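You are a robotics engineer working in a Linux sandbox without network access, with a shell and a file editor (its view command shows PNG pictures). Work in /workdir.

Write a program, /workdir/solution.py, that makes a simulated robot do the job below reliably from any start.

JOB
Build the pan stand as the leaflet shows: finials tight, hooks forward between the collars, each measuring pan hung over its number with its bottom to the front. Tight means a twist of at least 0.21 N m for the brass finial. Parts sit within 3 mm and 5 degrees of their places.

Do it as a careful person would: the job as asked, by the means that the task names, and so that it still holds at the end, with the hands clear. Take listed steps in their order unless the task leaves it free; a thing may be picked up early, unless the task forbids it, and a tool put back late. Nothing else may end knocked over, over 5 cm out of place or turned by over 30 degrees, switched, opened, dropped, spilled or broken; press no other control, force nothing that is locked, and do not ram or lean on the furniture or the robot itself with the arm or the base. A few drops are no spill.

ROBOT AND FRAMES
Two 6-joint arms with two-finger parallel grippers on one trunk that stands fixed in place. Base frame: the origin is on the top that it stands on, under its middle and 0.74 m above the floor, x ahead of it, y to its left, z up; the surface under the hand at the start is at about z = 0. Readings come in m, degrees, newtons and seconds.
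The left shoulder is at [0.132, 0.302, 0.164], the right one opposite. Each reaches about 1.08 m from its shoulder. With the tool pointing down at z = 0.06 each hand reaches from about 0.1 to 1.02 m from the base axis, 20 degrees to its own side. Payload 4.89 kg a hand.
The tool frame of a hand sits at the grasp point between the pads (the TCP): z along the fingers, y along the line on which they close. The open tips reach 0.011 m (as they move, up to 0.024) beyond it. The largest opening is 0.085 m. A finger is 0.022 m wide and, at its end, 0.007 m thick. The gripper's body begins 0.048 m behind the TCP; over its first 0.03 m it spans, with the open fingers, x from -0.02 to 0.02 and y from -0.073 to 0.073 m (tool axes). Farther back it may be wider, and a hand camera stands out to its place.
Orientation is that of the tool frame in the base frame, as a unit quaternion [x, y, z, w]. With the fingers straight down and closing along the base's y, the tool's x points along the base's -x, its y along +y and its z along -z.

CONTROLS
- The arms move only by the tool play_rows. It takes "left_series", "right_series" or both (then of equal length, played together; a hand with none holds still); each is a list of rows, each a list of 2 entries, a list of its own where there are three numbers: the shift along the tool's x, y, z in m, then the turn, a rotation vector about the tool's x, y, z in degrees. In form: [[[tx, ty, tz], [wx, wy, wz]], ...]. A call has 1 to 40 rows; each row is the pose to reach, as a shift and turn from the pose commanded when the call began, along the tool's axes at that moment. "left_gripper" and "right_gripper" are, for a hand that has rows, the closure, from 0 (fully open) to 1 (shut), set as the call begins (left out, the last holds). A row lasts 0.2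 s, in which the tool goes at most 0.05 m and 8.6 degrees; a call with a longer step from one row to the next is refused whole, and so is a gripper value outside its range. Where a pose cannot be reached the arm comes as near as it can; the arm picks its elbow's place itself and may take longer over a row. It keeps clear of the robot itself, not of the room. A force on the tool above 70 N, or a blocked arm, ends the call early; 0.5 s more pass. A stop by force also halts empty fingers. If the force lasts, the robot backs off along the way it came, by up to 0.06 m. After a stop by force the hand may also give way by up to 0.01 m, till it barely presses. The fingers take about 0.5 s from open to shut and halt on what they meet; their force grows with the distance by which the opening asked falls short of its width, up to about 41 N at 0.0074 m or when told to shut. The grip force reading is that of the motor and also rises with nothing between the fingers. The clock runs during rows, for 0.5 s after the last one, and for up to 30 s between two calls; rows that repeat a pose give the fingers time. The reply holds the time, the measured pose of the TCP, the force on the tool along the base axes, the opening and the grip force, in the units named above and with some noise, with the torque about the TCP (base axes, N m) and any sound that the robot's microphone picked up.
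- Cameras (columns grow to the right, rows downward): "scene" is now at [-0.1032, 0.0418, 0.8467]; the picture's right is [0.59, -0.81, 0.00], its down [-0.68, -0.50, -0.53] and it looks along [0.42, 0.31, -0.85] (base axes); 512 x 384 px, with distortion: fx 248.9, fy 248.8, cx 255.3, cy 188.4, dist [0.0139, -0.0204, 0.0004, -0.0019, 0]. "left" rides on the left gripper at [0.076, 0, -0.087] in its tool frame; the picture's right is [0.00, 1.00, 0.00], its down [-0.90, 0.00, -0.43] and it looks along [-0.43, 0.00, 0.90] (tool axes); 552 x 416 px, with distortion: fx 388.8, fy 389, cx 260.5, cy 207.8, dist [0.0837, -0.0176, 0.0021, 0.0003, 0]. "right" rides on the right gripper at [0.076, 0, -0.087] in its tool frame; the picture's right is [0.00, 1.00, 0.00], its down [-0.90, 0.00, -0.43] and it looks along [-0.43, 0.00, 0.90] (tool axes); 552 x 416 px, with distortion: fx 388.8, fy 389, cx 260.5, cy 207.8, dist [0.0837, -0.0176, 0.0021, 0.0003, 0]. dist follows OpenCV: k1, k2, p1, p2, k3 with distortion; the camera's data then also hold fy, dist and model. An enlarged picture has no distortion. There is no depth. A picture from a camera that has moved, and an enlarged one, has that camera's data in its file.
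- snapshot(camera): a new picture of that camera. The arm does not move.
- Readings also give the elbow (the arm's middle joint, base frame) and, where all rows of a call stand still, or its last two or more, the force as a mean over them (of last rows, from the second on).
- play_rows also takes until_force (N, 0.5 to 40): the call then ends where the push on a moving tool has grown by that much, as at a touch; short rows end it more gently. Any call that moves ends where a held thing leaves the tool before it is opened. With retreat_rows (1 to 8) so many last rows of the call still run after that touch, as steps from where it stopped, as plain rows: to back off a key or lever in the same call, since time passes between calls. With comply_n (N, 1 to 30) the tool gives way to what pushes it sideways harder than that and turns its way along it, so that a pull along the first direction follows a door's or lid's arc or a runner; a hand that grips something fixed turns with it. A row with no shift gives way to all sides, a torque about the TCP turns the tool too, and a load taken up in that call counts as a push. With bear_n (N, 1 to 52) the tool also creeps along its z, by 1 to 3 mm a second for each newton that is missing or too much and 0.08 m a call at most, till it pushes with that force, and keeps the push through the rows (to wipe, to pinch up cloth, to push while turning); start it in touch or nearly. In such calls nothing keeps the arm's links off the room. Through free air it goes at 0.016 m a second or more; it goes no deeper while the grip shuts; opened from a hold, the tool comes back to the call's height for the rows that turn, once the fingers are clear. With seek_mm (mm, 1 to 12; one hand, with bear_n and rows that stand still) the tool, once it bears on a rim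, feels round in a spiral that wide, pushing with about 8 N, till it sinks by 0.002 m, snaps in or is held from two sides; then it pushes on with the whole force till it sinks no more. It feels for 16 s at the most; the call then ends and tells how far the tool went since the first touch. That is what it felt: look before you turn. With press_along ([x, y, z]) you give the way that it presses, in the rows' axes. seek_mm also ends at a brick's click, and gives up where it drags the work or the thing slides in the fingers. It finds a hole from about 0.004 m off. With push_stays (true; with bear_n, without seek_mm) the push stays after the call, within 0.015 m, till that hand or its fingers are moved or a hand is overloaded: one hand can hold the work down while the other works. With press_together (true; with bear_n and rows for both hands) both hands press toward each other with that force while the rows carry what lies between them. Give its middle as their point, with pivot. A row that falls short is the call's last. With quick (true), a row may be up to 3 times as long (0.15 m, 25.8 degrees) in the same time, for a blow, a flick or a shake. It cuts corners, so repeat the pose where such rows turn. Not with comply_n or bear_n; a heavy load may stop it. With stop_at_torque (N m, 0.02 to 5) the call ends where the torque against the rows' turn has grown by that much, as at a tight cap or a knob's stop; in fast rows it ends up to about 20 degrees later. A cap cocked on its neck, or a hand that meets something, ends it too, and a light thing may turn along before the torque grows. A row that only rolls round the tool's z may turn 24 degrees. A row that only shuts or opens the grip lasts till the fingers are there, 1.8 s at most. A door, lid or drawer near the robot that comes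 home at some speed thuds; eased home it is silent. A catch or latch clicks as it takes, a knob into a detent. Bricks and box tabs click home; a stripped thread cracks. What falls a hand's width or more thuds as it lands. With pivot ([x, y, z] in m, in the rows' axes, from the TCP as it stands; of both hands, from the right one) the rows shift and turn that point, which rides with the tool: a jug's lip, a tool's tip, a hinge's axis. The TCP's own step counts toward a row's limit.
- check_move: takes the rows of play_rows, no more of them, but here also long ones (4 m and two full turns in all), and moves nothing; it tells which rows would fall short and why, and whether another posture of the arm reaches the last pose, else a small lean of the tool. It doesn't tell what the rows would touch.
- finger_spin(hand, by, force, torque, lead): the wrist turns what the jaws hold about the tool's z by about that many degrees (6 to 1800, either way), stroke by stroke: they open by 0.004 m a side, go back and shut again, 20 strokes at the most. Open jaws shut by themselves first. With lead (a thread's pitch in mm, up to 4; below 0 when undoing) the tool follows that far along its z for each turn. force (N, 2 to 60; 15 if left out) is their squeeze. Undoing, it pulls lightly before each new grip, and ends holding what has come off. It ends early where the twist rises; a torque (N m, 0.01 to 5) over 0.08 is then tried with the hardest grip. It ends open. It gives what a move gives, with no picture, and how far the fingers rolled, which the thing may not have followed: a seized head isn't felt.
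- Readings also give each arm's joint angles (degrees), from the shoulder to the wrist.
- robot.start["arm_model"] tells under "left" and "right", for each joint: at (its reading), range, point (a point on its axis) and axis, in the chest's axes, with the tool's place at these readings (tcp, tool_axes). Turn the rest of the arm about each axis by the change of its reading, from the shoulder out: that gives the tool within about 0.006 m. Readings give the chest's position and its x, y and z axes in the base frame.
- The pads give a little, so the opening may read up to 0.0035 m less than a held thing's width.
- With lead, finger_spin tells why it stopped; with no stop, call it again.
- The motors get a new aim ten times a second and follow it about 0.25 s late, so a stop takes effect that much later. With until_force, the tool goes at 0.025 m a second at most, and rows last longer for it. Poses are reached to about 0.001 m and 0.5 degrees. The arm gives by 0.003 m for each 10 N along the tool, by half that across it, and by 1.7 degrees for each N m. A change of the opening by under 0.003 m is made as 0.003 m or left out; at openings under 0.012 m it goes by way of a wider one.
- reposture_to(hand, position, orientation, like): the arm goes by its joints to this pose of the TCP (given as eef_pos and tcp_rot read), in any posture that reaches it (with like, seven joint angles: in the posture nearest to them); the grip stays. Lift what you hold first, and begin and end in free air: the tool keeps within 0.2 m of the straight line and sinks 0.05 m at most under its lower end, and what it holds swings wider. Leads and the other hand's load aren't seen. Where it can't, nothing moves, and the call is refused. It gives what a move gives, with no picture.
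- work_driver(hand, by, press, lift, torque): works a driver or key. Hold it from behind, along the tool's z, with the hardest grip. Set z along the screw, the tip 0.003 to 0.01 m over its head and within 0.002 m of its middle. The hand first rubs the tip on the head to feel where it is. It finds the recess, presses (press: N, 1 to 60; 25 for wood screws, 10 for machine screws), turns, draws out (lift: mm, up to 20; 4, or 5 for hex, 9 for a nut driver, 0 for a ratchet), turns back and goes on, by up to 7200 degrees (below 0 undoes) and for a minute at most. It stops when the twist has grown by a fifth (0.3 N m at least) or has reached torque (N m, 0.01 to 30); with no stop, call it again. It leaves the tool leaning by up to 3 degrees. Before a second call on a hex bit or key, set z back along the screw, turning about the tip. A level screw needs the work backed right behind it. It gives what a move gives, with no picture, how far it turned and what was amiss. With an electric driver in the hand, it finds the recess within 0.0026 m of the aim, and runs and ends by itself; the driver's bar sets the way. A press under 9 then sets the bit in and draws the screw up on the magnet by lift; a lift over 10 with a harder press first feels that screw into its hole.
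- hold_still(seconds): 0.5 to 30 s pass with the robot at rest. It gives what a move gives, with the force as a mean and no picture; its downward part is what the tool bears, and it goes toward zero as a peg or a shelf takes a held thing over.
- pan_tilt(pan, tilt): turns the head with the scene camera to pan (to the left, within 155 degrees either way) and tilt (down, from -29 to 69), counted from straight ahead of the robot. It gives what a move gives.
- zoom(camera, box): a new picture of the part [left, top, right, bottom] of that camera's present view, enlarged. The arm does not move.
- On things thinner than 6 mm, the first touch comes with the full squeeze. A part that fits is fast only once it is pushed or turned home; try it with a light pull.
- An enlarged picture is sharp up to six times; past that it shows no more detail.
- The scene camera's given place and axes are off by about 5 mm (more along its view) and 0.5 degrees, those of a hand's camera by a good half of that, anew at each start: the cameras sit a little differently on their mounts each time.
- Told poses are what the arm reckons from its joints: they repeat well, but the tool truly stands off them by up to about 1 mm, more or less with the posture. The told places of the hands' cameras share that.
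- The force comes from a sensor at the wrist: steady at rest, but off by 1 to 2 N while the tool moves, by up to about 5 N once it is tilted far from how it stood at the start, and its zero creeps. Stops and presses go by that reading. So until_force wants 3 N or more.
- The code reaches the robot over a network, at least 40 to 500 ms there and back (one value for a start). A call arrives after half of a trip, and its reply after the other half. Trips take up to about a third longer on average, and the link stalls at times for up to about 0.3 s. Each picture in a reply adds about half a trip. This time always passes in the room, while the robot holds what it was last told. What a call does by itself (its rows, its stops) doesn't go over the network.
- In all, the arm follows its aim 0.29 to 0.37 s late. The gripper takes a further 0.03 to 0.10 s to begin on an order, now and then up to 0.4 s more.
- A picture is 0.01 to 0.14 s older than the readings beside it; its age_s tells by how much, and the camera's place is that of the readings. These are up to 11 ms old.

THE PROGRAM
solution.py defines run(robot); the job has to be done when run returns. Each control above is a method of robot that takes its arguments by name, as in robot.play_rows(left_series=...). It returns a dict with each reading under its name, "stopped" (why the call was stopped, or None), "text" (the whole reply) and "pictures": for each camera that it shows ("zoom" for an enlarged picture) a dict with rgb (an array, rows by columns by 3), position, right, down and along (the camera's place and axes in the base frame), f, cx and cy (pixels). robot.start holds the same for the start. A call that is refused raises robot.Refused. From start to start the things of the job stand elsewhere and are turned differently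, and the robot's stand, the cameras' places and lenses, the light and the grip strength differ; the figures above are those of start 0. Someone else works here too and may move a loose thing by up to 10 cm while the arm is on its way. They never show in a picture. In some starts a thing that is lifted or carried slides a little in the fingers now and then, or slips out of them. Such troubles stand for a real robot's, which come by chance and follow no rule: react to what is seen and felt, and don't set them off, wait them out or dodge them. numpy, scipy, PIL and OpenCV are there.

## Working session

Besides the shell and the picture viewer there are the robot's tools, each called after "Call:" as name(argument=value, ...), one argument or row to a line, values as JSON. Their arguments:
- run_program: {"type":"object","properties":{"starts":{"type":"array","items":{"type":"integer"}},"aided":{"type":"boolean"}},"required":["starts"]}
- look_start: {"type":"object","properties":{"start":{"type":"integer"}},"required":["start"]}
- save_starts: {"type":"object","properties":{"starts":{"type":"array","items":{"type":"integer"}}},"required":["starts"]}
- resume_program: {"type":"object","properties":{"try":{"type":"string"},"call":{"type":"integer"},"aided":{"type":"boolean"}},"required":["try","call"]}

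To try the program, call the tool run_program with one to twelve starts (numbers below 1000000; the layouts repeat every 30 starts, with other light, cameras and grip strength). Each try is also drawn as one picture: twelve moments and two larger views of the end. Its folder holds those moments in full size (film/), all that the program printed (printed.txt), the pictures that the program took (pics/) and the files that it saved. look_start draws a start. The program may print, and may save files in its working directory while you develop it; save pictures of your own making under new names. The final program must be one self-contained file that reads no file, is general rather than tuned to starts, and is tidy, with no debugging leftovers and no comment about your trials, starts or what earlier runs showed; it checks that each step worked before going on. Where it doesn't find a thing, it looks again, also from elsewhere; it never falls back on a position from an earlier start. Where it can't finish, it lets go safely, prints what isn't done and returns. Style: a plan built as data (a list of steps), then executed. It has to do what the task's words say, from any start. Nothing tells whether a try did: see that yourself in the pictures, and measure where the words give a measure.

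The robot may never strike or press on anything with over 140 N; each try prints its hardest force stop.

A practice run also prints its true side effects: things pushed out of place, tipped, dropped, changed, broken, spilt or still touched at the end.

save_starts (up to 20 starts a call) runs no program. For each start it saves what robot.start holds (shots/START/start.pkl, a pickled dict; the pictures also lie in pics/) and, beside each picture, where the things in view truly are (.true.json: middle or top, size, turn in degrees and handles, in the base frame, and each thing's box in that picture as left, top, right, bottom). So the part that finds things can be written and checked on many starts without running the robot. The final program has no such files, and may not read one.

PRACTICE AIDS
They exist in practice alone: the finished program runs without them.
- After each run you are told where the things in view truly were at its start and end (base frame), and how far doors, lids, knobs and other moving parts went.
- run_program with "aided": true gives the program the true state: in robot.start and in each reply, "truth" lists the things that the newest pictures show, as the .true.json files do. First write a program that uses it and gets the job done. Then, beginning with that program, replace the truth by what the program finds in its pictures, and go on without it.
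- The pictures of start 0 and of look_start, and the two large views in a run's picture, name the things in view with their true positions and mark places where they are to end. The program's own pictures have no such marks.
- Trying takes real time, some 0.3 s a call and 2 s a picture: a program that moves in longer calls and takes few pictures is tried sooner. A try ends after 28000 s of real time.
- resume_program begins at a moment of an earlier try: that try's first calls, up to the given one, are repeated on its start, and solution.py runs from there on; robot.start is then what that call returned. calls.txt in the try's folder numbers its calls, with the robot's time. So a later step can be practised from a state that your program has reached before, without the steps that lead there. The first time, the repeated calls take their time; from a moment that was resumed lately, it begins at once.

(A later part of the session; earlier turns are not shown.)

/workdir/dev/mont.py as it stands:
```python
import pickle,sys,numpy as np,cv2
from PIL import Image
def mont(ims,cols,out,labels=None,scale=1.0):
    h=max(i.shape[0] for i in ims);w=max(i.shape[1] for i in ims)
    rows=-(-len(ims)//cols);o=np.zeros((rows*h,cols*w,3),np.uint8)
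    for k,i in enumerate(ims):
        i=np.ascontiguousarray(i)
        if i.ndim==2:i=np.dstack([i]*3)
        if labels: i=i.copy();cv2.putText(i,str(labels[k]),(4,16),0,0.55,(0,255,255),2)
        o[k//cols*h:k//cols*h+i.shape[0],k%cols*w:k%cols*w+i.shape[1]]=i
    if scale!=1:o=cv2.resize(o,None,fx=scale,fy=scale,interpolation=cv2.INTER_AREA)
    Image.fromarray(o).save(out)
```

View /tmp/a.png

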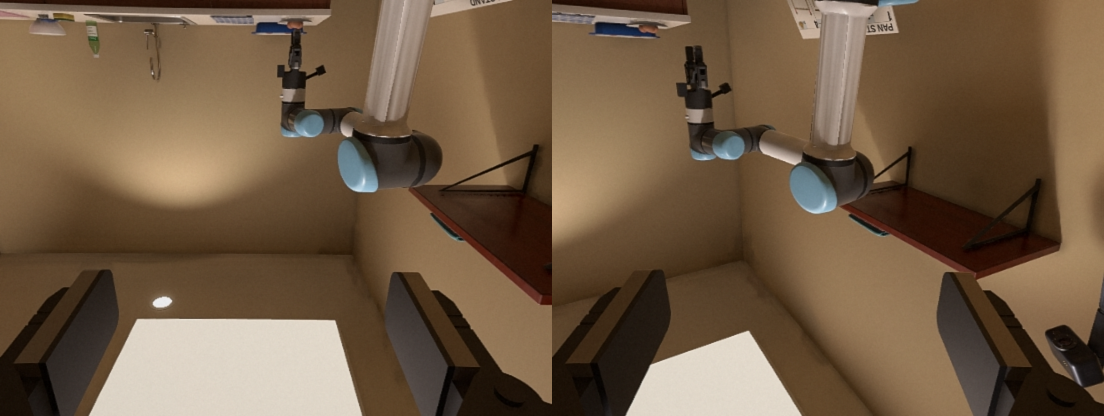

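```bash
cd /workdir; cat > dev/cam.py <<'E'
import numpy as np,cv2,pickle,json
def K(c): return np.array([[c['f'],0,c['cx']],[0,c.get('fy',c['f']),c['cy']],[0,0,1.]])
def axes(c): return np.array([c['right'],c['down'],c['along']],float)
def ray(c,uv):
    n=cv2.undistortPoints(np.array(uv,float).reshape(-1,1,2),K(c),np.array(c.get('dist',np.zeros(5)),float)).reshape(-1,2)
    return np.c_[n,np.ones(len(n))]@axes(c)
def onz(c,uv,z):
    r=ray(c,uv);return c['position']+r*((z-c['position'][2])/r[:,2])[:,None]
def proj(c,P):
    d=(np.array(P,float).reshape(-1,3)-c['position'])@axes(c).T
    return cv2.projectPoints(d,np.zeros(3),np.zeros(3),K(c),np.array(c.get('dist',np.zeros(5)),float))[0].reshape(-1,2)
def tri(obs):
    A=np.zeros((3,3));b=np.zeros(3)
    for c,uv in obs:
        r=ray(c,uv)[0];r/=np.linalg.norm(r);M=np.eye(3)-np.outer(r,r);A+=M;b+=M@c['position']
    P=np.linalg.solve(A,b);return P,[np.round(proj(c,P)[0]-uv,1) for c,uv in obs]
def topdown(c,x0,x1,y0,y1,z,res):
    X,Y=np.meshgrid(np.arange(x0,x1,res),np.arange(y0,y1,res),indexing='ij')
    uv=proj(c,np.c_[X.ravel(),Y.ravel(),np.full(X.size,z)]).astype(np.float32).reshape(*X.shape,2)
    return cv2.remap(c['rgb'],uv[...,0],uv[...,1],cv2.INTER_LINEAR)
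E
python3 - <<'E'
import sys;sys.path.insert(0,'dev')
from cam import *
from mont import *
np.set_printoptions(precision=3,suppress=True,linewidth=200)
L=pickle.load(open('runs/007_start7/log.pkl','rb'))
a,b=[list(r['pictures'].values())[0] for r in L[:2]]
sc=pickle.load(open('shots/7/start.pkl','rb'))['pictures']['scene']
print('far bracket low',tri([(a,(537,146)),(b,(358,147))]))
print('far bracket top wall',tri([(a,(528,192)),(b,(353,184))]))
print('near corner',tri([(a,(542,303)),(b,(423,276))]))
print('near corner',tri([(sc,(139,21)),(b,(423,276))]))
ims=[];lab=[]
for s in [0,2,7,11,13,18,20,24,25,26,28,14]:
    c=pickle.load(open(f'shots/{s}/start.pkl','rb'))['pictures']['scene']
    im=topdown(c,-0.4,0.7,-0.3,0.6,0,0.0025)
    for x in(-0.3,-0.2,0.5,0.6): im[int((x+0.4)/0.0025),::4]=255
    ims.append(im);lab.append(s)
mont(ims,6,'/tmp/a.png',lab,0.9)
E
```

```text
far bracket low (array([-0.303,  0.703,  0.609]), [array([ 0.5, -1.1]), array([-0.2,  0.9])])
far bracket top wall (array([-0.349,  0.759,  0.762]), [array([ 0.2, -0.5]), array([-0.1,  0.4])])
near corner (array([-0.013,  0.182,  0.762]), [array([ 0.8, -2.1]), array([-0.2,  1.7])])
near corner (array([-0.006,  0.178,  0.756]), [array([-0.1,  4.4]), array([-0.6,  0.9])])
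```

View /tmp/a.png

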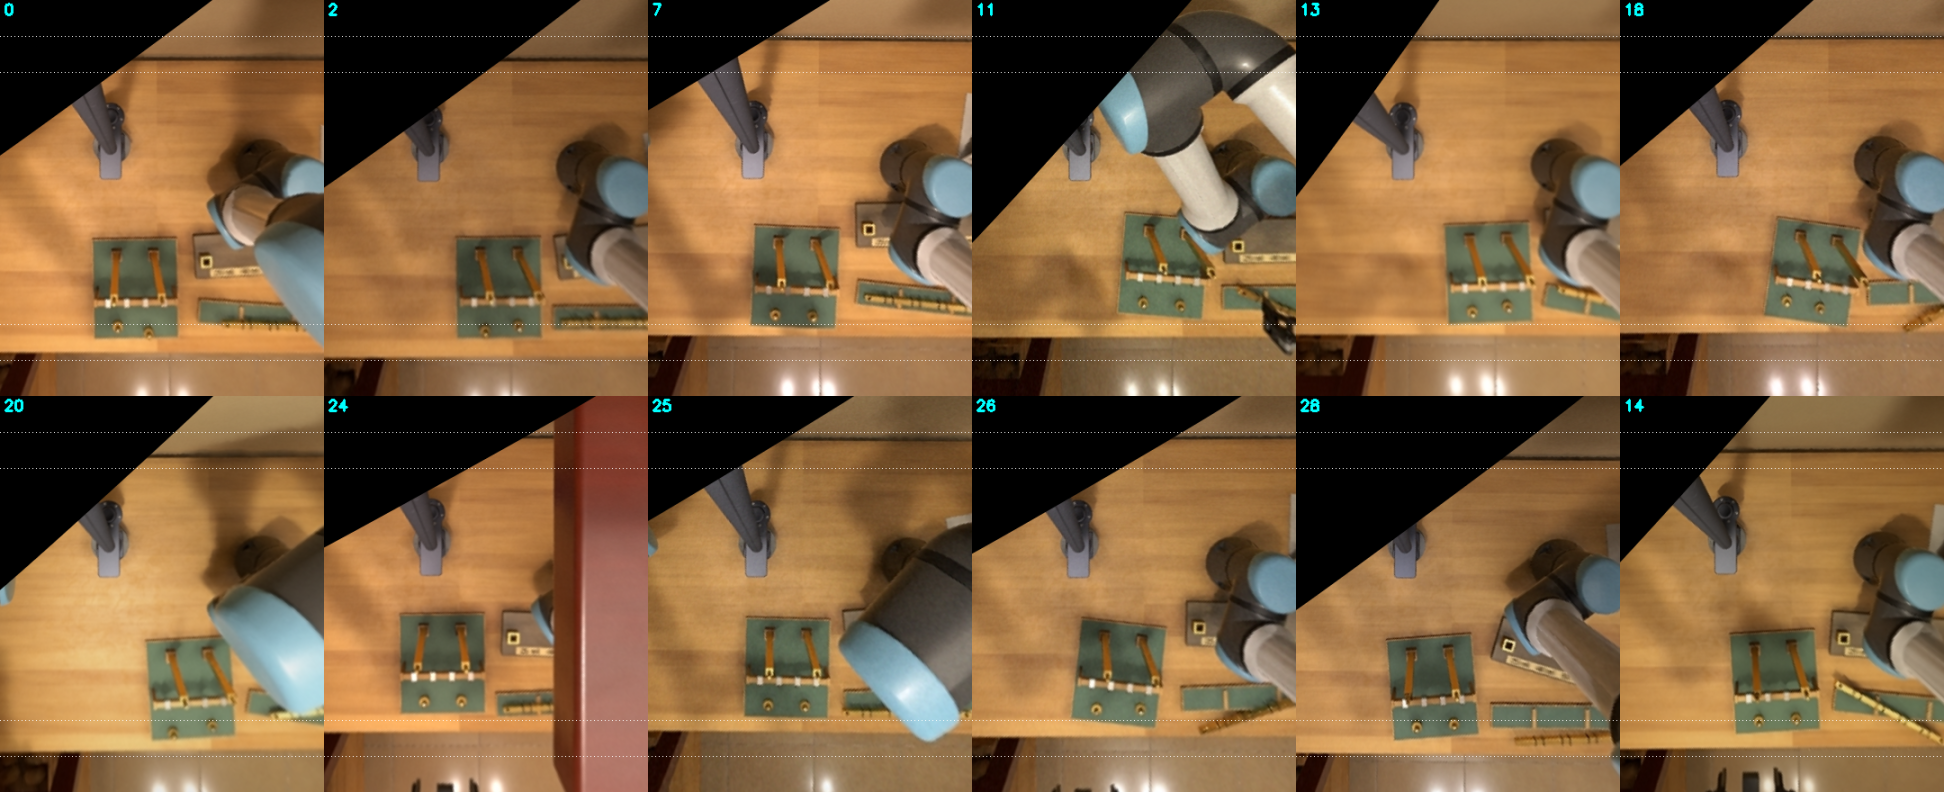

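```bash
mkdir -p /workdir/src; cd /workdir; cat > src/10_geometry.py <<'E'
import itertools

import cv2
import numpy as np
from scipy.optimize import least_squares
from scipy.spatial.transform import Rotation

X, Y, Z = np.eye(3)


class Trouble(Exception):
    """A step did not work out."""


# ---------------------------------------------------------------- geometry

def unit(v):
    v = np.asarray(v, float)
    return v / np.linalg.norm(v, axis=-1, keepdims=True)


def turn(axis, degrees):
    return Rotation.from_rotvec(np.asarray(axis, float) * degrees, degrees=True).as_matrix()


def angle(a, b):
    return float(np.degrees(np.arccos(np.clip(unit(a) @ unit(b), -1, 1))))


def wrap(degrees, period=360):
    return (degrees + period / 2) % period - period / 2


class Pose:
    """A place p and axes R. `a @ b` chains poses or carries points."""

    def __init__(self, p=(0, 0, 0), R=None):
        self.p = np.array(p, float)
        self.R = np.eye(3) if R is None else np.array(R, float)

    def __matmul__(self, other):
        if isinstance(other, Pose):
            return Pose(self @ other.p, self.R @ other.R)
        return np.asarray(other, float) @ self.R.T + self.p

    def inv(self):
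        return Pose(-self.p @ self.R, self.R.T)

    def shifted(self, by):
        return Pose(self.p + by, self.R)

    def turned(self, axis, degrees, about=None):
        about = self.p if about is None else about
        R = turn(axis, degrees)
        return Pose(about + R @ (self.p - about), R @ self.R)

    def nudged(self, by):
        """Shifted by by[:3] (mm) and turned by by[3:] (degrees), both in its own axes."""
        return self @ Pose(np.asarray(by[:3]) / 1000, turn(by[3:], 1))

    def toward(self, other, share):
        step = Rotation.from_matrix(self.R.T @ other.R).as_rotvec(degrees=True)
        return Pose(self.p + share * (other.p - self.p), self.R @ turn(step, share))

    def gap(self, other):
        """Distance (m) and turn (degrees) to another pose."""
        return (float(np.linalg.norm(other.p - self.p)),
                float(np.degrees(Rotation.from_matrix(self.R.T @ other.R).magnitude())))

    @property
    def yaw(self):
        return float(np.degrees(np.arctan2(self.R[1, 0], self.R[0, 0])))

    def __repr__(self):
        turns = Rotation.from_matrix(self.R).as_euler('ZYX', degrees=True)
        return '%s mm %s deg' % (np.round(self.p * 1000, 1), np.round(turns, 2))


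def flat(p, yaw=0.0):
    return Pose(p, turn(Z, yaw))


def down(yaw=0.0, tilt=0.0):
    """Tool axes with the fingers down. At yaw 0 they close along y and the camera is on the
    robot's side; a positive tilt leans the wrist away from the camera's side."""
    return turn(Z, yaw) @ np.diag([-1.0, 1.0, -1.0]) @ turn(Y, tilt)


def box(pose, low, high):
    """An obstacle: its middle pose and half sizes, from two corners in the pose's axes."""
    low, high = np.array(low, float), np.array(high, float)
    return pose @ Pose((low + high) / 2), (high - low) / 2


def balls(a, b, radius):
    """A rod from a to b as rows of x, y, z, radius."""
    count = int(np.linalg.norm(np.subtract(b, a)) / (0.7 * radius)) + 2
    return np.c_[np.linspace(a, b, count), np.full(count, radius)]


def box_distance(points, obstacle):
    pose, half = obstacle
    out = np.abs((points - pose.p) @ pose.R) - half
    return np.linalg.norm(np.maximum(out, 0), axis=-1) + np.minimum(out.max(-1), 0)

E
cat > src/20_kinematics.py <<'E'

# ---------------------------------------------------------------- the left arm's model

CAMERA = Pose([0.076, 0, -0.087], np.array([[0, 1, 0], [-0.9026, 0, -0.4305], [-0.4305, 0, 0.9026]]).T)
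JOINTS = [0, 1, 3, 4, 5, 6]


class Kinematics:
    """Joint angles to poses and back, and the arm's bulk as a set of balls."""

    def __init__(self, start):
        model, chest = start['arm_model']['left'], np.array(start['chest position'])
        self.at = np.array(model['at'])[JOINTS]
        self.limits = np.array(model['range'])[JOINTS]
        self.points = np.array(model['point'])[JOINTS] + chest
        self.axes = unit(np.array(model['axis'])[JOINTS])
        axes = Rotation.from_matrix(np.array(model['tool_axes']).T).as_matrix()
        self.tool = Pose(np.array(model['tcp']) + chest, axes)
        base, shoulder, elbow, wrist, knuckle, flange = self.points
        side = -self.axes[1]
        self.offset = (knuckle - base) @ side
        upper, fore = (v - side * (v @ side) for v in (elbow - shoulder, wrist - elbow))
        self.upper, self.fore = np.linalg.norm(upper), np.linalg.norm(fore)
        self.link = abs((flange - knuckle) @ self.axes[4])
        self.hand = (self.tool.p - knuckle) @ axes[:, 2]
        centre = self.tool.p - self.hand * axes[:, 2]
        links = [(0, balls(base - 0.12 * Z, base + 0.02 * Z, 0.066)),
                 (1, balls(shoulder - 0.08 * side, shoulder + 0.018 * side, 0.064)),
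                 (1, balls(shoulder, shoulder + upper, 0.05)),
                 (2, balls(elbow + 0.01 * side, elbow + 0.14 * side, 0.062)),
                 (2, balls(elbow, wrist, 0.04)),
                 (3, balls(wrist - 0.02 * side, wrist + 0.12 * side, 0.043)),
                 (4, balls(knuckle - 0.15 * (centre - knuckle), centre, 0.043)),
                 (4, balls(centre - 0.02 * axes[:, 2], centre + 0.1 * axes[:, 2], 0.043))]
        self.link_of = np.concatenate([np.full(len(b), k) for k, b in links])
        self.arm = np.vstack([b for _, b in links])
        self.palm = np.vstack([balls([0, 0, -0.14], [0, 0, -0.085], 0.04),
                               balls([0, -0.053, -0.066], [0, 0.053, -0.066], 0.022),
                               balls([0.04, 0, -0.13], [0.076, 0, -0.1], 0.014),
                               balls([0.081, -0.008, -0.098], [0.081, 0.008, -0.098], 0.026)])

    def frames(self, q):
        """For rows of joint angles, how each link is turned and shifted from the model's stance."""
        q = np.radians(np.atleast_2d(q) - self.at)
        R, t, out = np.tile(np.eye(3), (len(q), 1, 1)), np.zeros((len(q), 3)), []
        for k in range(6):
            r = Rotation.from_rotvec(q[:, k, None] * self.axes[k]).as_matrix()
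            t = t + np.einsum('nij,nj->ni', R, self.points[k] - r @ self.points[k])
            R = R @ r
            out.append((R, t))
        return out

    def poses(self, q):
        return [Pose(t, R) @ self.tool for R, t in zip(*self.frames(q)[5])]

    def solve(self, pose):
        """The joint angles for a pose with the elbow up, or None."""
        base, z = self.points[0], pose.R[:, 2]
        centre = pose.p - self.hand * z - base
        far = np.hypot(*centre[:2])
        if far < self.offset + 0.03:
            return None
        heading = np.arctan2(centre[1], centre[0]) + np.arcsin(self.offset / far)
        out = np.array([np.cos(heading), np.sin(heading), 0])
        left = np.cross(Z, out)
        link = unit(np.cross(z, left))
        wrist = centre - self.link * link
        reach = np.hypot(wrist @ out, wrist[2])
        bend = (reach ** 2 - self.upper ** 2 - self.fore ** 2) / (2 * self.upper * self.fore)
        if abs(bend) > 0.97:
            return None
        elbow = np.arccos(bend)
        lift = np.arctan2(wrist @ out, wrist[2]) - np.arctan2(self.fore * np.sin(elbow), self.upper + self.fore * bend)
        q = np.degrees([-heading, lift, elbow, lift + elbow + np.arctan2(link[2], link @ out),
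                        np.arccos(-z @ left), np.arctan2(link @ pose.R[:, 1], -link @ pose.R[:, 0])])
        inside = np.all(q > self.limits[:, 0] + 4) and np.all(q < self.limits[:, 1] - 4)
        return q if inside and 15 < q[4] < 165 else None

    def clearance(self, q, obstacles, load=None):
        """The least room (m) between the arm, with what it carries, and the obstacles or itself."""
        frames = self.frames(q)
        hand = self.palm if load is None else np.vstack([self.palm, load])
        model = np.vstack([self.arm, np.c_[self.tool @ hand[:, :3], hand[:, 3]]])
        link_of = np.r_[self.link_of, np.full(len(hand), 5)]
        at = np.concatenate([np.einsum('nij,mj->nmi', R, model[link_of == k, :3]) + t[:, None]
                             for k, (R, t) in enumerate(frames)], axis=1)
        radius, moving = model[:, 3], link_of > 0
        room = np.full(len(at), np.inf)
        for obstacle in obstacles:
            room = np.minimum(room, (box_distance(at[:, moving], obstacle) - radius[moving]).min(1))
        for a, b in ((link_of <= 1, link_of >= 3), (link_of == 2, link_of == 5)):
            apart = np.linalg.norm(at[:, a, None] - at[:, None, b], axis=-1) - radius[a, None] - radius[b]
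            room = np.minimum(room, apart.min((1, 2)))
        return room

E
cat > /tmp/t.py <<'E'
exec(open('src/10_geometry.py').read()+open('src/20_kinematics.py').read())
import pickle,time
np.set_printoptions(precision=3,suppress=True,linewidth=200)
d=pickle.load(open('shots/0/start.pkl','rb'))
K=Kinematics(d);print(K.offset,K.upper,K.fore,K.link,K.hand,len(K.arm),len(K.palm))
for P in [Pose([0.4,0.5,0.2],down()),Pose([0.4,0.7,0.1],down(70,20)),Pose([0.35,0.4,0.1],down(0,90)),Pose([0.35,0.4,0.1],turn(Y,90)@down(90,20)),Pose([0.35,0.4,0.1],turn(Y,90)@down(-90,20)),Pose([0.4,0.1,0.1],down(-90,-20)),Pose([0.2306,0.6214,0.1259],down(0,-25)),Pose([0.3608, 0.4465, 0.2154],down(0,-25))]:
    q=K.solve(P);print(q, None if q is None else (K.poses(q)[0].gap(P),K.clearance(q,[])))
print(K.clearance([[-110.8, -49.1, 151.2, 93.5, 66.4, -110.7],[-50.9, -52.5, 144.6, 107.3, 70.0, -51.9],[-9.4, -39.8, 151.9, 122.3, 88.8, -7.4]],[]))
t=time.time();K.clearance(np.tile(K.at,(50,1)),[box(Pose(),[0,0,0],[1,1,1])]*20);print(time.time()-t)
c=d['pictures']['left'];T=Pose(d['left_eef_pos'],Rotation.from_quat(d['left_tcp_rot']).as_matrix());print(T.inv()@Pose(c['position'],np.array([c['right'],c['down'],c['along']]).T),CAMERA)
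for s in range(1,8):
    d=pickle.load(open(f'shots/{s}/start.pkl','rb'))
    c=d['pictures']['left'];T=Pose(d['left_eef_pos'],Rotation.from_quat(d['left_tcp_rot']).as_matrix());print(T.inv()@Pose(c['position'],np.array([c['right'],c['down'],c['along']]).T),c['f'],c['cx'],c['cy'],c['dist'],c['rgb'].shape)
E
python3 /tmp/t.py
```

```text
0.13402774433951328 0.42504299889602826 0.3920643552208902 0.09997464373425607 0.2420398835898655 59 19
[-35.805 -20.794 128.512 107.718  90.     35.805] ((3.5385256611714124e-05, 71.61383867835535), array([0.111]))
[-59.3    10.515 113.759 104.595  86.359 -10.068] ((3.2389970538678075e-05, 20.13244632091075), array([0.115]))
[-12.427  37.995 101.699  49.694 102.427   0.   ] ((4.4289186749744875e-05, 0.006623539609009201), array([0.082]))
[-21.818  36.973 103.774  50.747  91.818 -90.   ] ((2.9045559893759462e-05, 179.9980366075952), array([0.107]))
[ -3.483  37.549 102.605  50.154 113.483  90.   ] ((5.6661369475455424e-05, 179.99906781425193), array([0.082]))
[ 16.041   1.345 132.479 139.568  70.81   72.987] ((4.477669173708694e-05, 145.97872874914282), array([0.132]))
[-110.331  -47.987  150.842   93.652   66.654  112.236] ((6.048961655117384e-05, 135.52331732742508), array([0.033]))
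[-49.612 -52.824 145.016 109.004  71.222  46.812] ((3.843286872261794e-05, 93.62933778943467), array([0.1]))
[0.009 0.084 0.051]
0.009017705917358398
[ 77.1  -1.9 -88.3] mm [ 89.88  -0.01 -25.48] deg [ 76.   0. -87.] mm [ 90.    0.  -25.5] deg
[ 77.6  -0.5 -87.7] mm [ 90.02   0.02 -25.52] deg 388.8 260.5 207.8 [ 0.084 -0.018  0.002  0.     0.   ] (416, 552, 3)
[ 74.9   0.3 -87.7] mm [ 90.03  -0.12 -25.53] deg 388.8 260.5 207.8 [ 0.084 -0.018  0.002  0.     0.   ] (416, 552, 3)
[ 75.    0.  -88.1] mm [ 89.94   0.06 -25.41] deg 388.8 260.5 207.8 [ 0.084 -0.018  0.002  0.     0.   ] (416, 552, 3)
[ 77.2  -1.6 -87.9] mm [ 89.97   0.01 -25.54] deg 388.8 260.5 207.8 [ 0.084 -0.018  0.002  0.     0.   ] (416, 552, 3)
[ 74.6  -0.7 -88.3] mm [ 89.98  -0.03 -25.54] deg 388.8 260.5 207.8 [ 0.084 -0.018  0.002  0.     0.   ] (416, 552, 3)
[ 74.6  -0.7 -88. ] mm [ 89.93   0.05 -25.47] deg 388.8 260.5 207.8 [ 0.084 -0.018  0.002  0.     0.   ] (416, 552, 3)
[ 76.1   2.  -87.9] mm [ 90.13  -0.01 -25.49] deg 388.8 260.5 207.8 [ 0.084 -0.018  0.002  0.     0.   ] (416, 552, 3)
```

```bash
cd /workdir; sed -i 's/np.arctan2(link @ pose.R\[:, 1\], -link @ pose.R\[:, 0\])/np.arctan2(-link @ pose.R[:, 1], -link @ pose.R[:, 0])/' src/20_kinematics.py; python3 /tmp/t.py | head -9 | cut -c1-150
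cat > src/30_motion.py <<'E'

# ---------------------------------------------------------------- moving the left arm

FULL_OPENING = 0.0853
ROOM = 0.012


def finger_tip(opening):
    """How far the finger tips reach beyond the TCP at an opening."""
    return float(np.interp(opening, [0, 0.02, 0.04, 0.06, 0.075, FULL_OPENING],
                           [0.024, 0.0237, 0.022, 0.0186, 0.0147, 0.011]))


def finger_balls(opening):
    y, tip = opening / 2 + 0.005, finger_tip(opening)
    rods = [balls([x, s * y, tip - 0.005], [x, s * y, tip - 0.035], 0.006) for s in (-1, 1) for x in (-0.006, 0.006)]
    return np.vstack(rods + [balls([0, s * (y + 0.008), tip - 0.04], [0, s * (y + 0.016), -0.05], 0.014) for s in (-1, 1)])


def eased(count):
    """Shares of a way, slow at both ends."""
    return (1 - np.cos(np.pi * np.arange(1, count + 1) / count)) / 2


class Hand:
    """The left hand: readings, straight moves, and planned moves that keep off the obstacles."""

    def __init__(self, robot, obstacles):
        self.robot, self.obstacles = robot, obstacles
        self.kin = Kinematics(robot.start)
        self.load = None
        self.read(robot.start)
        self.aim = self.pose

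    def read(self, reply):
        self.reply = reply
        self.pose = Pose(reply['left_eef_pos'], Rotation.from_quat(reply['left_tcp_rot']).as_matrix())
        self.q = np.array(reply['left_joint angles'])[JOINTS]
        self.opening = reply['left_opening']
        self.force = np.array(reply['left_wrist_force'])
        return reply

    def play(self, poses, opening=None, **options):
        """Plays poses as rows. Returns why it stopped early, or None."""
        if opening is not None:
            options['left_gripper'] = float(np.clip(1 - opening / FULL_OPENING, 0, 1))
        for k in range(0, len(poses), 40):
            steps = [self.aim.inv() @ pose for pose in poses[k:k + 40]]
            rows = [[s.p.tolist(), Rotation.from_matrix(s.R).as_rotvec(degrees=True).tolist()] for s in steps]
            reply = self.read(self.robot.play_rows(left_series=rows, **options))
            self.aim = poses[k:k + 40][-1]
            if reply['stopped'] or 'bear_n' in options or 'out of reach' in reply['text']:
                self.aim = self.pose
            if reply['stopped']:
                return reply['stopped']
        return None

    def line(self, goal, speed=0.1, **options):
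        """Moves straight to a pose."""
        far, degrees = self.aim.gap(goal)
        count = int(np.ceil(np.pi / 2 * max(far / (0.2 * speed), degrees / 7, 0.6)))
        return self.play([self.aim.toward(goal, s) for s in eased(count)] + [goal], **options)

    def grip(self, opening):
        """Drives the fingers toward an opening and returns the opening that they reach."""
        self.play([self.aim] * 3, opening=opening)
        return self.opening

    def bulk(self):
        fingers = finger_balls(self.opening)
        return fingers if self.load is None else np.vstack([fingers, self.load])

    def route(self, goal):
        """Joint angles to pass on the way to a pose, or None if no way with room is found."""
        end = self.kin.solve(goal)
        if end is None:
            return None
        obstacles, bulk = self.obstacles(), self.bulk()
        first, last = self.kin.clearance([self.q, end], obstacles, bulk)
        if last < 0.002:
            return None

        def variants(pose, q):
            out = [q]
            for z, x in itertools.product((pose.p[2], pose.p[2] + 0.06, 0.22, 0.3, 0.34), (0, 0.42, 0.48, 0.55)):
                if pose.p[2] <= z <= 0.34:
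                    other = self.kin.solve(Pose([max(x, pose.p[0]), pose.p[1], z], pose.R))
                    if other is not None and all(np.abs(other - o).max() > 1 for o in out):
                        out.append(other)
            return out

        known = {}

        def free(a, b):
            key = (a.tobytes(), b.tobytes())
            if key not in known:
                q = np.linspace(a, b, int(np.abs((b - a) * [1, 1, 1, 0.6, 0.6, 0.5]).max() / 1.5) + 2)
                need = np.full(len(q), ROOM)
                for edge, room in ((self.q, first), (end, last)):
                    need = np.minimum(need, room - 0.001 + 0.0006 * np.abs(q - edge).max(1))
                known[key] = bool(np.all(self.kin.clearance(q, obstacles, bulk) >= need))
            return known[key]

        ways = [[self.q, a, b, end] for a in variants(self.pose, self.q) for b in variants(goal, end)]
        ways.sort(key=lambda way: np.linalg.norm(np.diff(way, axis=0)[:, :5], axis=1).sum())
        for way in ways:
            if free(way[0], way[1]) and free(way[2], way[3]) and free(way[1], way[2]):
                return way
        return None

    def go(self, goal, speed=0.2, **options):
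        """Moves to a pose by a way that keeps off all that is known."""
        way = self.route(goal)
        if way is None:
            raise Trouble('no free way to %s' % goal)
        poses = []
        for a, b in zip(way, way[1:]):
            if np.abs(b - a).max() > 1e-6:
                along = self.kin.poses(np.linspace(a, b, 13))
                far, degrees = 12 * np.max([u.gap(v) for u, v in zip(along, along[1:])], axis=0)
                count = int(np.ceil(np.pi / 2 * max(far / (0.2 * speed), degrees / 7.5, 1)))
                poses += self.kin.poses(a + np.outer(eased(count), b - a))
        stopped = self.play(poses[:-1] + [goal, goal], **options)
        if stopped:
            raise Trouble(stopped)
        if self.pose.gap(goal)[0] > 0.01:
            raise Trouble('the arm fell short of %s' % goal)

E
cat > dev/t_fine.py <<'E'
import pickle
np.set_printoptions(precision=3,suppress=True,linewidth=200)
LOG=[]
def run(robot):
    W=Pose()
    obst=[box(W,[-1,-2,-1],[-0.285,2,2]),box(W,[-1,-2,-1],[1,2,0]),box(W,[-0.16,-0.04,0],[0,0.04,0.9]),box(W,[-1,0,0.72],[0.1,2,0.8])]
    for t in robot.start['truth']:
        if 'post' in t['name']: obst.append(box(Pose(t['centre']),[-0.012,-0.012,-0.12],[0.012,0.012,0.113]))
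    H=Hand(robot,lambda:obst)
    p=np.array(robot.start['right_eef_pos']);d=np.array([0.45,-0.35,0.32])-p
    robot.play_rows(right_series=[[(down().T@d*s).tolist(),[0,0,0]] for s in eased(20)])
    def snap(tag):
        r=H.read(robot.snapshot(camera='left'));r['tag']=tag;LOG.append(r);return r
    T=Pose([0.38,0.5,0.25],down())
    H.go(T)
    print('go err',(H.pose.p-T.p)*1000)
    for ax in (X,Y,Z):
        out=[]
        for k in list(range(1,8))+list(range(6,-3,-1)):
            H.play([T.shifted(ax*k*0.0003)]*2);out.append((H.pose.p-T.p)@ax*1000)
        print('steps',ax,np.round(out,1))
        H.play([T]*2)
    for d in (X,-X,Y,-Y,Z,-Z,Z,Z):
        H.line(T.shifted(d*0.01));H.line(T);print('from',d,np.round((H.pose.p-T.p)*1000,1),H.pose.gap(T)[1])
    for off in ([0,0,0],[0.3,0,0],[0.6,0,0],[0,0.3,0],[0,0.6,0],[0,0,0.5]):
        U=T.shifted(np.array(off)/1000)
        H.line(U.shifted(Z*0.006));a=H.pose.p-T.p;H.line(U);print('off',off,np.round(a*1000,1),np.round((H.pose.p-T.p)*1000,1),H.pose.gap(T)[1])
    H.line(T.shifted(Z*0.02))
    for k in range(1,9):
        U=T.shifted(Z*(0.02-0.003*k));H.line(U);print('desc',np.round((H.pose.p-U.p)*1000,1),H.pose.gap(U)[1])
    for o in (0.06,0.04,0.03,0.02,0.016,0.01,0.0,0.02,0.0853):
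        print(o,H.grip(o),H.reply['left_grip_force']);snap('open%.3f'%o)
    f=[t for t in robot.start['truth'] if t['name']=='limestone foot'][0]
    c=np.array(f['centre']);a=np.radians(f['yaw']);u=np.array([np.cos(a),np.sin(a),0])
    A=c-0.16*u;B=c+0.16*u
    def drag(S,yaw,d,dyaw):
        R=down(yaw,30)
        tip=np.array([S[0],S[1],0.033])
        G=Pose(tip-0.018*R[:,2],R)
        H.go(G.shifted([0.02,0,0.05]),opening=0.05)
        snap('pre')
        print(H.line(G),H.pose,G)
        print('grip',H.grip(0.0))
        print(H.line(G.turned(Z,dyaw,tip).shifted(d),speed=0.04),H.force,H.reply['left_torque'],H.pose,H.opening)
        snap('post')
        H.grip(0.05)
        H.line(H.aim.shifted([0.02,0,0.05]))
        r=snap('after')
        f=[t for t in r['truth'] if t['name']=='limestone foot'][0];print(f)
        c=np.array(f['centre']);a=np.radians(f['yaw']);u=np.array([np.cos(a),np.sin(a),0])
        return c-0.16*u,c+0.16*u,f['yaw']-90
    try:
        A,B,y=drag(A,f['yaw']-90,[0.05,0,0],10)
        A,B,y=drag(B,y,[0.09,0,0],-19)
        A,B,y=drag(A,y,[0.05,0,0],10)
    except Trouble as e: print(e)
    pickle.dump(LOG,open('log.pkl','wb'))
E
cat src/[123]0_*.py dev/t_fine.py > solution.py
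```

```text
0.13402774433951328 0.42504299889602826 0.3920643552208902 0.09997464373425607 0.2420398835898655 59 19
[-35.805 -20.794 128.512 107.718  90.    -35.805] ((2.3268581943361404e-05, 0.006232405397527186), array([0.1]))
[-59.3    10.515 113.759 104.595  86.359  10.068] ((3.552952170262807e-05, 0.006759739103868609), array([0.115]))
[-12.427  37.995 101.699  49.694 102.427  -0.   ] ((4.4289186749792546e-05, 0.006623539609008266), array([0.082]))
[-21.818  36.973 103.774  50.747  91.818  90.   ] ((6.23889929667733e-05, 0.006708972212818905), array([0.109]))
[ -3.483  37.549 102.605  50.154 113.483 -90.   ] ((2.048879373825924e-05, 0.006608895709447334), array([0.07]))
[ 16.041   1.345 132.479 139.568  70.81  -72.987] ((3.935947871600353e-05, 0.007077131951947793), array([0.132]))
[-110.331  -47.987  150.842   93.652   66.654 -112.236] ((4.676041919782535e-05, 0.00754193865796109), array([0.011]))
[-49.612 -52.824 145.016 109.004  71.222 -46.812] ((2.392624332089273e-05, 0.0068037114205478765), array([0.081]))
```

Call:
run_program(
  starts=[7],
  aided=true,
)

```text
start 7: the program crashed; ended at 142 s after 92 calls; force stops 0; side effects: none; picture: runs/008_start7/film.png
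truly, at the start (base frame, m): limestone foot middle [0.215, 0.462, 0.024], turned 92.0 degrees; square brass post middle [0.263, 0.066, 0.123], turned 88.0 degrees; square brass post middle [0.267, 0.166, 0.123], turned 88.0 degrees; collared brass rail middle [0.425, 0.469, 0.025], turned 84.0 degrees; saddle hook middle [0.377, 0.04, 0.049], turned 88.0 degrees; saddle hook middle [0.378, 0.088, 0.049], turned 88.0 degrees; saddle hook middle [0.38, 0.136, 0.049], turned 88.0 degrees; saddle hook middle [0.382, 0.184, 0.049], turned 88.0 degrees; tiny measuring pan middle [0.255, 0.742, 0.024], turned -87.0 degrees; small measuring pan middle [0.407, 0.851, 0.026], turned -87.0 degrees; medium measuring pan middle [0.25, 0.842, 0.028], turned -87.0 degrees; large measuring pan middle [0.413, 0.751, 0.029], turned -87.0 degrees; brass finial middle [0.458, 0.059, 0.027], turned 88.0 degrees; brass finial middle [0.462, 0.159, 0.027], turned 88.0 degrees; hook board middle [0.365, 0.112, 0.037], turned 88.0 degrees; pan board middle [0.329, 0.797, 0.006], turned 93.0 degrees
truly, at the end (base frame, m): limestone foot middle [0.215, 0.462, 0.024], turned 92.0 degrees; square brass post middle [0.263, 0.066, 0.123], turned 88.0 degrees; square brass post middle [0.267, 0.166, 0.123], turned 88.0 degrees; collared brass rail middle [0.425, 0.469, 0.025], turned 84.0 degrees; saddle hook middle [0.377, 0.04, 0.049], turned 88.0 degrees; saddle hook middle [0.378, 0.088, 0.049], turned 88.0 degrees; saddle hook middle [0.38, 0.136, 0.049], turned 88.0 degrees; saddle hook middle [0.382, 0.184, 0.049], turned 88.0 degrees; tiny measuring pan middle [0.255, 0.742, 0.024], turned -87.0 degrees; small measuring pan middle [0.407, 0.851, 0.026], turned -87.0 degrees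; medium measuring pan middle [0.25, 0.842, 0.028], turned -87.0 degrees; large measuring pan middle [0.413, 0.751, 0.029], turned -87.0 degrees; brass finial middle [0.458, 0.059, 0.027], turned 88.0 degrees; brass finial middle [0.462, 0.159, 0.027], turned 88.0 degrees; rail board middle [0.425, 0.469, 0.009], turned 84.0 degrees; pan board middle [0.329, 0.797, 0.006], turned 93.0 degrees
go err [-0.5  0.1 -0.1]
steps [1. 0. 0.] [-0.5 -0.5  0.3  0.8  0.8  1.8  1.7  1.7  1.7  0.7  0.8  0.3 -0.5 -0.5 -0.5 -0.5]
steps [0. 1. 0.] [ 0.   0.   1.3  1.3  1.3  1.3  2.2  2.2  1.3  1.3  1.3  1.3 -0.1  0.   0.   0. ]
steps [0. 0. 1.] [ 0.6  0.6  0.6  1.5  1.4  1.4  1.4  1.4  1.4  1.4  0.5  0.5  0.5  0.5 -0.7 -0.6]
from [1. 0. 0.] [-0.2 -0.5 -0.5] 0.16205682887045078
from [-1. -0. -0.] [-0.5  0.  -0.1] 0.16205682887045078
from [0. 1. 0.] [-0.8  0.  -0.4] 0.16205682887045078
from [-0. -1. -0.] [-0.6  0.5 -0.2] 0.16205682887045078
from [0. 0. 1.] [-0.7  0.4 -0.1] 0.16205682887045078
from [-0. -0. -1.] [-0.8  0.2 -0.3] 0.16205682887045078
from [0. 0. 1.] [-0.9  0.2 -0.2] 0.16205682887045078
from [0. 0. 1.] [-0.8  0.4 -0.4] 0.16205682887045078
off [0, 0, 0] [-1.   0.2  6.1] [-0.8  0.3  0.5] 0.16205682887045078
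off [0.3, 0, 0] [-0.3 -0.5  5.6] [-0.4 -0.7  0.5] 0.16205682887045078
off [0.6, 0, 0] [ 0.4 -0.2  6. ] [ 0.2 -0.2  0.3] 0.16205682887045078
off [0, 0.3, 0] [-0.2  0.2  5.7] [-0.3  0.2  0. ] 0.16205682887045078
off [0, 0.6, 0] [-0.4  0.5  6.5] [-0.4  0.5  0. ] 0.16205682887045078
off [0, 0, 0.5] [-0.6  0.3  6.2] [-0.3  0.2  0.5] 0.16205682887045078
desc [-1.   0.  -0.2] 0.16205682887045078
desc [-0.9  0.  -0.3] 0.16205682887045078
desc [-0.5  0.   0.3] 0.16205682887045078
desc [-0.8  0.1  0. ] 0.16205682887045078
desc [-0.8  0.1 -0.2] 0.16205682887045078
desc [-0.9  0.  -0.5] 0.16205682887045078
desc [-0.6  0.  -0.2] 0.16205682887045078
desc [-0.8  0.1  0.1] 0.16205682887045078
0.06 0.0605 0.2
Traceback (most recent call last):
  File "solution.py", line 360, in run
    print(o,H.grip(o),H.reply['left_grip_force']);snap('open%.3f'%o)
                                                  ~~~~^^^^^^^^^^^^^^
  File "solution.py", line 341, in snap
    r=H.read(robot.snapshot(camera='left'));r['tag']=tag;LOG.append(r);return r
  File "solution.py", line 237, in read
    self.pose = Pose(reply['left_eef_pos'], Rotation.from_quat(reply['left_tcp_rot']).as_matrix())
                     ~~~~~^^^^^^^^^^^^^^^^
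KeyError: 'left_eef_pos'
```

```bash
cd /workdir; python3 - <<'E'
s=open('dev/t_fine.py').read()
s=s.replace("r=H.read(robot.snapshot(camera='left'));","r=robot.snapshot(camera='left');r['hand']=H.reply;")
a=s.index("    for ax in (X,Y,Z):");b=s.index("    for o in (0.06")
s=s[:a]+s[b:]
open('dev/t_fine.py','w').write(s)
E
cat src/[123]0_*.py dev/t_fine.py > solution.py
```

```text
(no output)
```

Call:
run_program(
  starts=[7],
  aided=true,
)

```text
start 7: the program ran to its end; ended at 88 s after 47 calls; force stops 0; side effects: none; picture: runs/009_start7/film.png
truly, at the start (base frame, m): limestone foot middle [0.215, 0.462, 0.024], turned 92.0 degrees; square brass post middle [0.263, 0.066, 0.123], turned 88.0 degrees; square brass post middle [0.267, 0.166, 0.123], turned 88.0 degrees; collared brass rail middle [0.425, 0.469, 0.025], turned 84.0 degrees; saddle hook middle [0.377, 0.04, 0.049], turned 88.0 degrees; saddle hook middle [0.378, 0.088, 0.049], turned 88.0 degrees; saddle hook middle [0.38, 0.136, 0.049], turned 88.0 degrees; saddle hook middle [0.382, 0.184, 0.049], turned 88.0 degrees; tiny measuring pan middle [0.255, 0.742, 0.024], turned -87.0 degrees; small measuring pan middle [0.407, 0.851, 0.026], turned -87.0 degrees; medium measuring pan middle [0.25, 0.842, 0.028], turned -87.0 degrees; large measuring pan middle [0.413, 0.751, 0.029], turned -87.0 degrees; brass finial middle [0.458, 0.059, 0.027], turned 88.0 degrees; brass finial middle [0.462, 0.159, 0.027], turned 88.0 degrees; hook board middle [0.365, 0.112, 0.037], turned 88.0 degrees; pan board middle [0.329, 0.797, 0.006], turned 93.0 degrees
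truly, at the end (base frame, m): limestone foot middle [0.305, 0.46, 0.024], turned 93.0 degrees; square brass post middle [0.263, 0.066, 0.123], turned 88.0 degrees; square brass post middle [0.267, 0.166, 0.123], turned 88.0 degrees; collared brass rail middle [0.426, 0.469, 0.025], turned 84.0 degrees; saddle hook middle [0.377, 0.04, 0.049], turned 88.0 degrees; saddle hook middle [0.378, 0.088, 0.049], turned 88.0 degrees; saddle hook middle [0.38, 0.136, 0.049], turned 88.0 degrees; saddle hook middle [0.382, 0.184, 0.049], turned 88.0 degrees; brass finial middle [0.458, 0.059, 0.027], turned 88.0 degrees; brass finial middle [0.462, 0.159, 0.027], turned 88.0 degrees; rail board middle [0.426, 0.469, 0.009], turned 84.0 degrees; hook board middle [0.365, 0.112, 0.037], turned 88.0 degrees
go err [-0.5  0.1 -0.1]
0.06 0.0605 0.1
0.04 0.0404 0.0
0.03 0.0304 0.0
0.02 0.0204 0.0
0.016 0.0164 0.0
0.01 0.0104 0.0
0.0 0.0 25.3
0.02 0.02 0.0
0.0853 0.0848 0.1
None [229.5 302.7  48.3] mm [-178.13  -30.02 -179.91] deg [229.6 302.4  48.6] mm [-178.  -30. -180.] deg
grip 0.0279
None [-5.1  5.1  1.1] [-0.04, 0.59, -0.72] [277.1 305.6  48.2] mm [-169.48  -30.52 -179.78] deg 0.0279
{'name': 'limestone foot', 'centre': [0.238, 0.461, 0.024], 'size': [0.37, 0.12, 0.047], 'yaw': 100.0, 'tilt': 0, 'foot_top_z': [0.0, 0.047]}
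None [219.  620.3  48.7] mm [-169.89  -29.66  179.94] deg [219.1 620.1  48.6] mm [-170.  -30. -180.] deg
grip 0.0279
None [-1.9 -4.4  0.7] [-0.16, 0.62, 1.03] [307.8 616.2  48.3] mm [172.17 -30.11 179.97] deg 0.0283
{'name': 'limestone foot', 'centre': [0.281, 0.459, 0.024], 'size': [0.37, 0.12, 0.047], 'yaw': 84.0, 'tilt': 0, 'foot_top_z': [0.0, 0.047]}
None [272.4 298.9  48.7] mm [173.87 -29.94 179.86] deg [273.2 298.9  48.6] mm [174. -30. 180.] deg
grip 0.0279
None [-3.3 -0.7  0.7] [0.03, 0.34, -0.36] [320.9 300.2  48.2] mm [-177.11  -30.28 -179.71] deg 0.0279
{'name': 'limestone foot', 'centre': [0.305, 0.46, 0.024], 'size': [0.37, 0.12, 0.047], 'yaw': 93.0, 'tilt': 0, 'foot_top_z': [0.0, 0.047]}
```

```bash
cd /workdir; python3 - <<'E'
import sys;sys.path.insert(0,'dev')
from mont import *
L=pickle.load(open('runs/009_start7/log.pkl','rb'))
P=[(r['tag'],list(r['pictures'].values())[0]) for r in L]
k=[0,1,3,6,8,9,10,11]
mont([P[i][1]['rgb'] for i in k],4,'/tmp/a.png',[P[i][0] for i in k],0.8)
print(L[0].keys())
E
```

```text
dict_keys(['stopped', 'text', 'taken', 'truth', 'pictures', 'hand', 'tag'])
```

View /tmp/a.png

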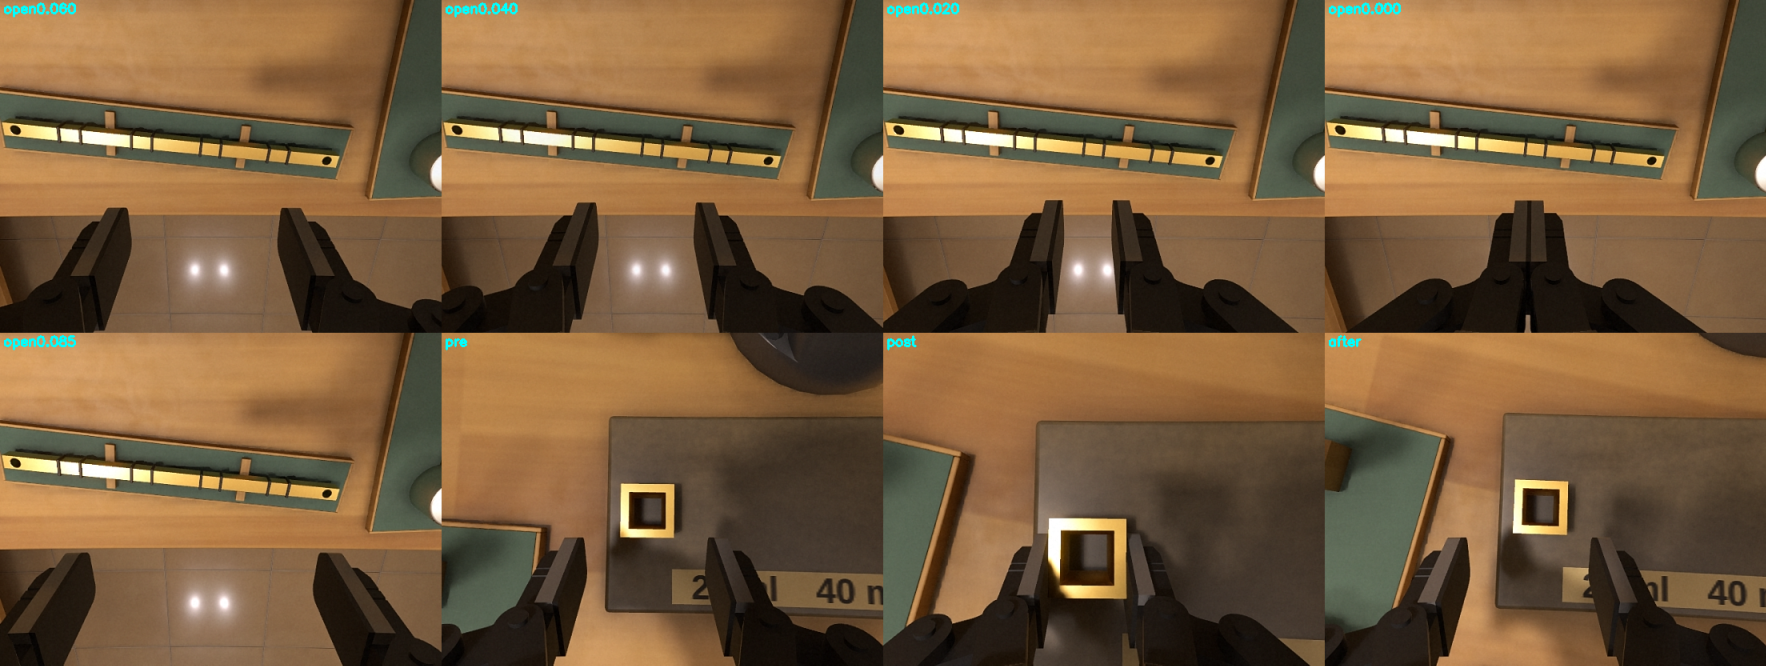

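```bash
cd /workdir; cat > dev/t_survey.py <<'E'
import pickle
np.set_printoptions(precision=3,suppress=True,linewidth=200)
LOG=[]
def run(robot):
    W=Pose()
    TR={}
    def note(r):
        seen={}
        for t in r['truth']: seen.setdefault(t['name'],[]).append(t)
        for k,v in seen.items():
            if len(v)>=len(TR.get(k,[])): TR[k]=v
    note(robot.start)
    obst=[box(W,[-1,-2,-1],[-0.235,2,2]),box(W,[-1,-2,-1],[1,2,0]),box(W,[-0.16,-0.04,0],[0,0.04,0.9]),box(W,[-1,0,0.72],[0.1,2,0.8])]
    def obstacles():
        o=list(obst)
        for t in TR.get('square brass post',[]):
            if np.hypot(t['centre'][0]-0.06,t['centre'][1]-0.42)>0.25: o.append(box(Pose(t['centre']),[-0.009,-0.009,-0.12],[0.009,0.009,0.113]))
        return o
    H=Hand(robot,obstacles)
    p=np.array(robot.start['right_eef_pos']);d=np.array([0.45,-0.35,0.33])-p
    robot.play_rows(right_series=[[(down().T@d*s).tolist(),[0,0,0]] for s in eased(20)])
    r=robot.pan_tilt(pan=-110,tilt=69);print(list(r['pictures']))
    r=robot.snapshot(camera='scene');r['tag']='wall';LOG.append(r)
    def snap(tag):
        r=robot.snapshot(camera='left');r['hand']=H.reply;r['tag']=tag;LOG.append(r);note(r);return r
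    def go(P,tag):
        try: H.go(P,speed=0.24)
        except Trouble as e: print(tag,e);return
        if 'leant' in H.reply['text']: print(H.reply['text'])
        snap(tag)
    for y in (0.14,0.48,0.82):
        go(Pose([0.41,y,0.31],down(0,25)),'survey')
    f=TR['limestone foot'][0]
    c=np.array(f['centre']);a=np.radians(f['yaw']);u=np.array([np.cos(a),np.sin(a),0]);B=c+0.16*u
    B[0]=max(B[0],0.3)
    for yaw,h in((0,0.25),(90,0.25),(180,0.25),(180,0.13),(0,0.13),(-90,0.13)):
        go(Pose([B[0]+0.01,B[1],h],down(yaw)),'calib')
    r=TR['collared brass rail'][0]
    go(Pose([*r['centre'][:2],0.25],down(0)),'rail')
    go(Pose([*r['centre'][:2],0.10],down(wrap(r['yaw'],180)%180)),'railhover')
    go(Pose([*TR['tiny measuring pan'][0]['centre'][:2],0.11],down(90,-25)).shifted([0.03,0.04,0]),'pan')
    t=TR['square brass post'][-1]
    go(Pose([*t['centre'][:2],0.30],down(t['yaw']-90)),'post')
    t=TR['saddle hook'][1]
    go(Pose([*t['centre'][:2],0.15],down(t['yaw']-180)),'hook')
    t=TR['brass finial'][1]
    go(Pose([*t['centre'][:2],0.11],down(0)),'finial')
    pickle.dump(LOG,open('log.pkl','wb'))
E
cat src/[123]0_*.py dev/t_survey.py > solution.py
```

```text
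(no output)
```

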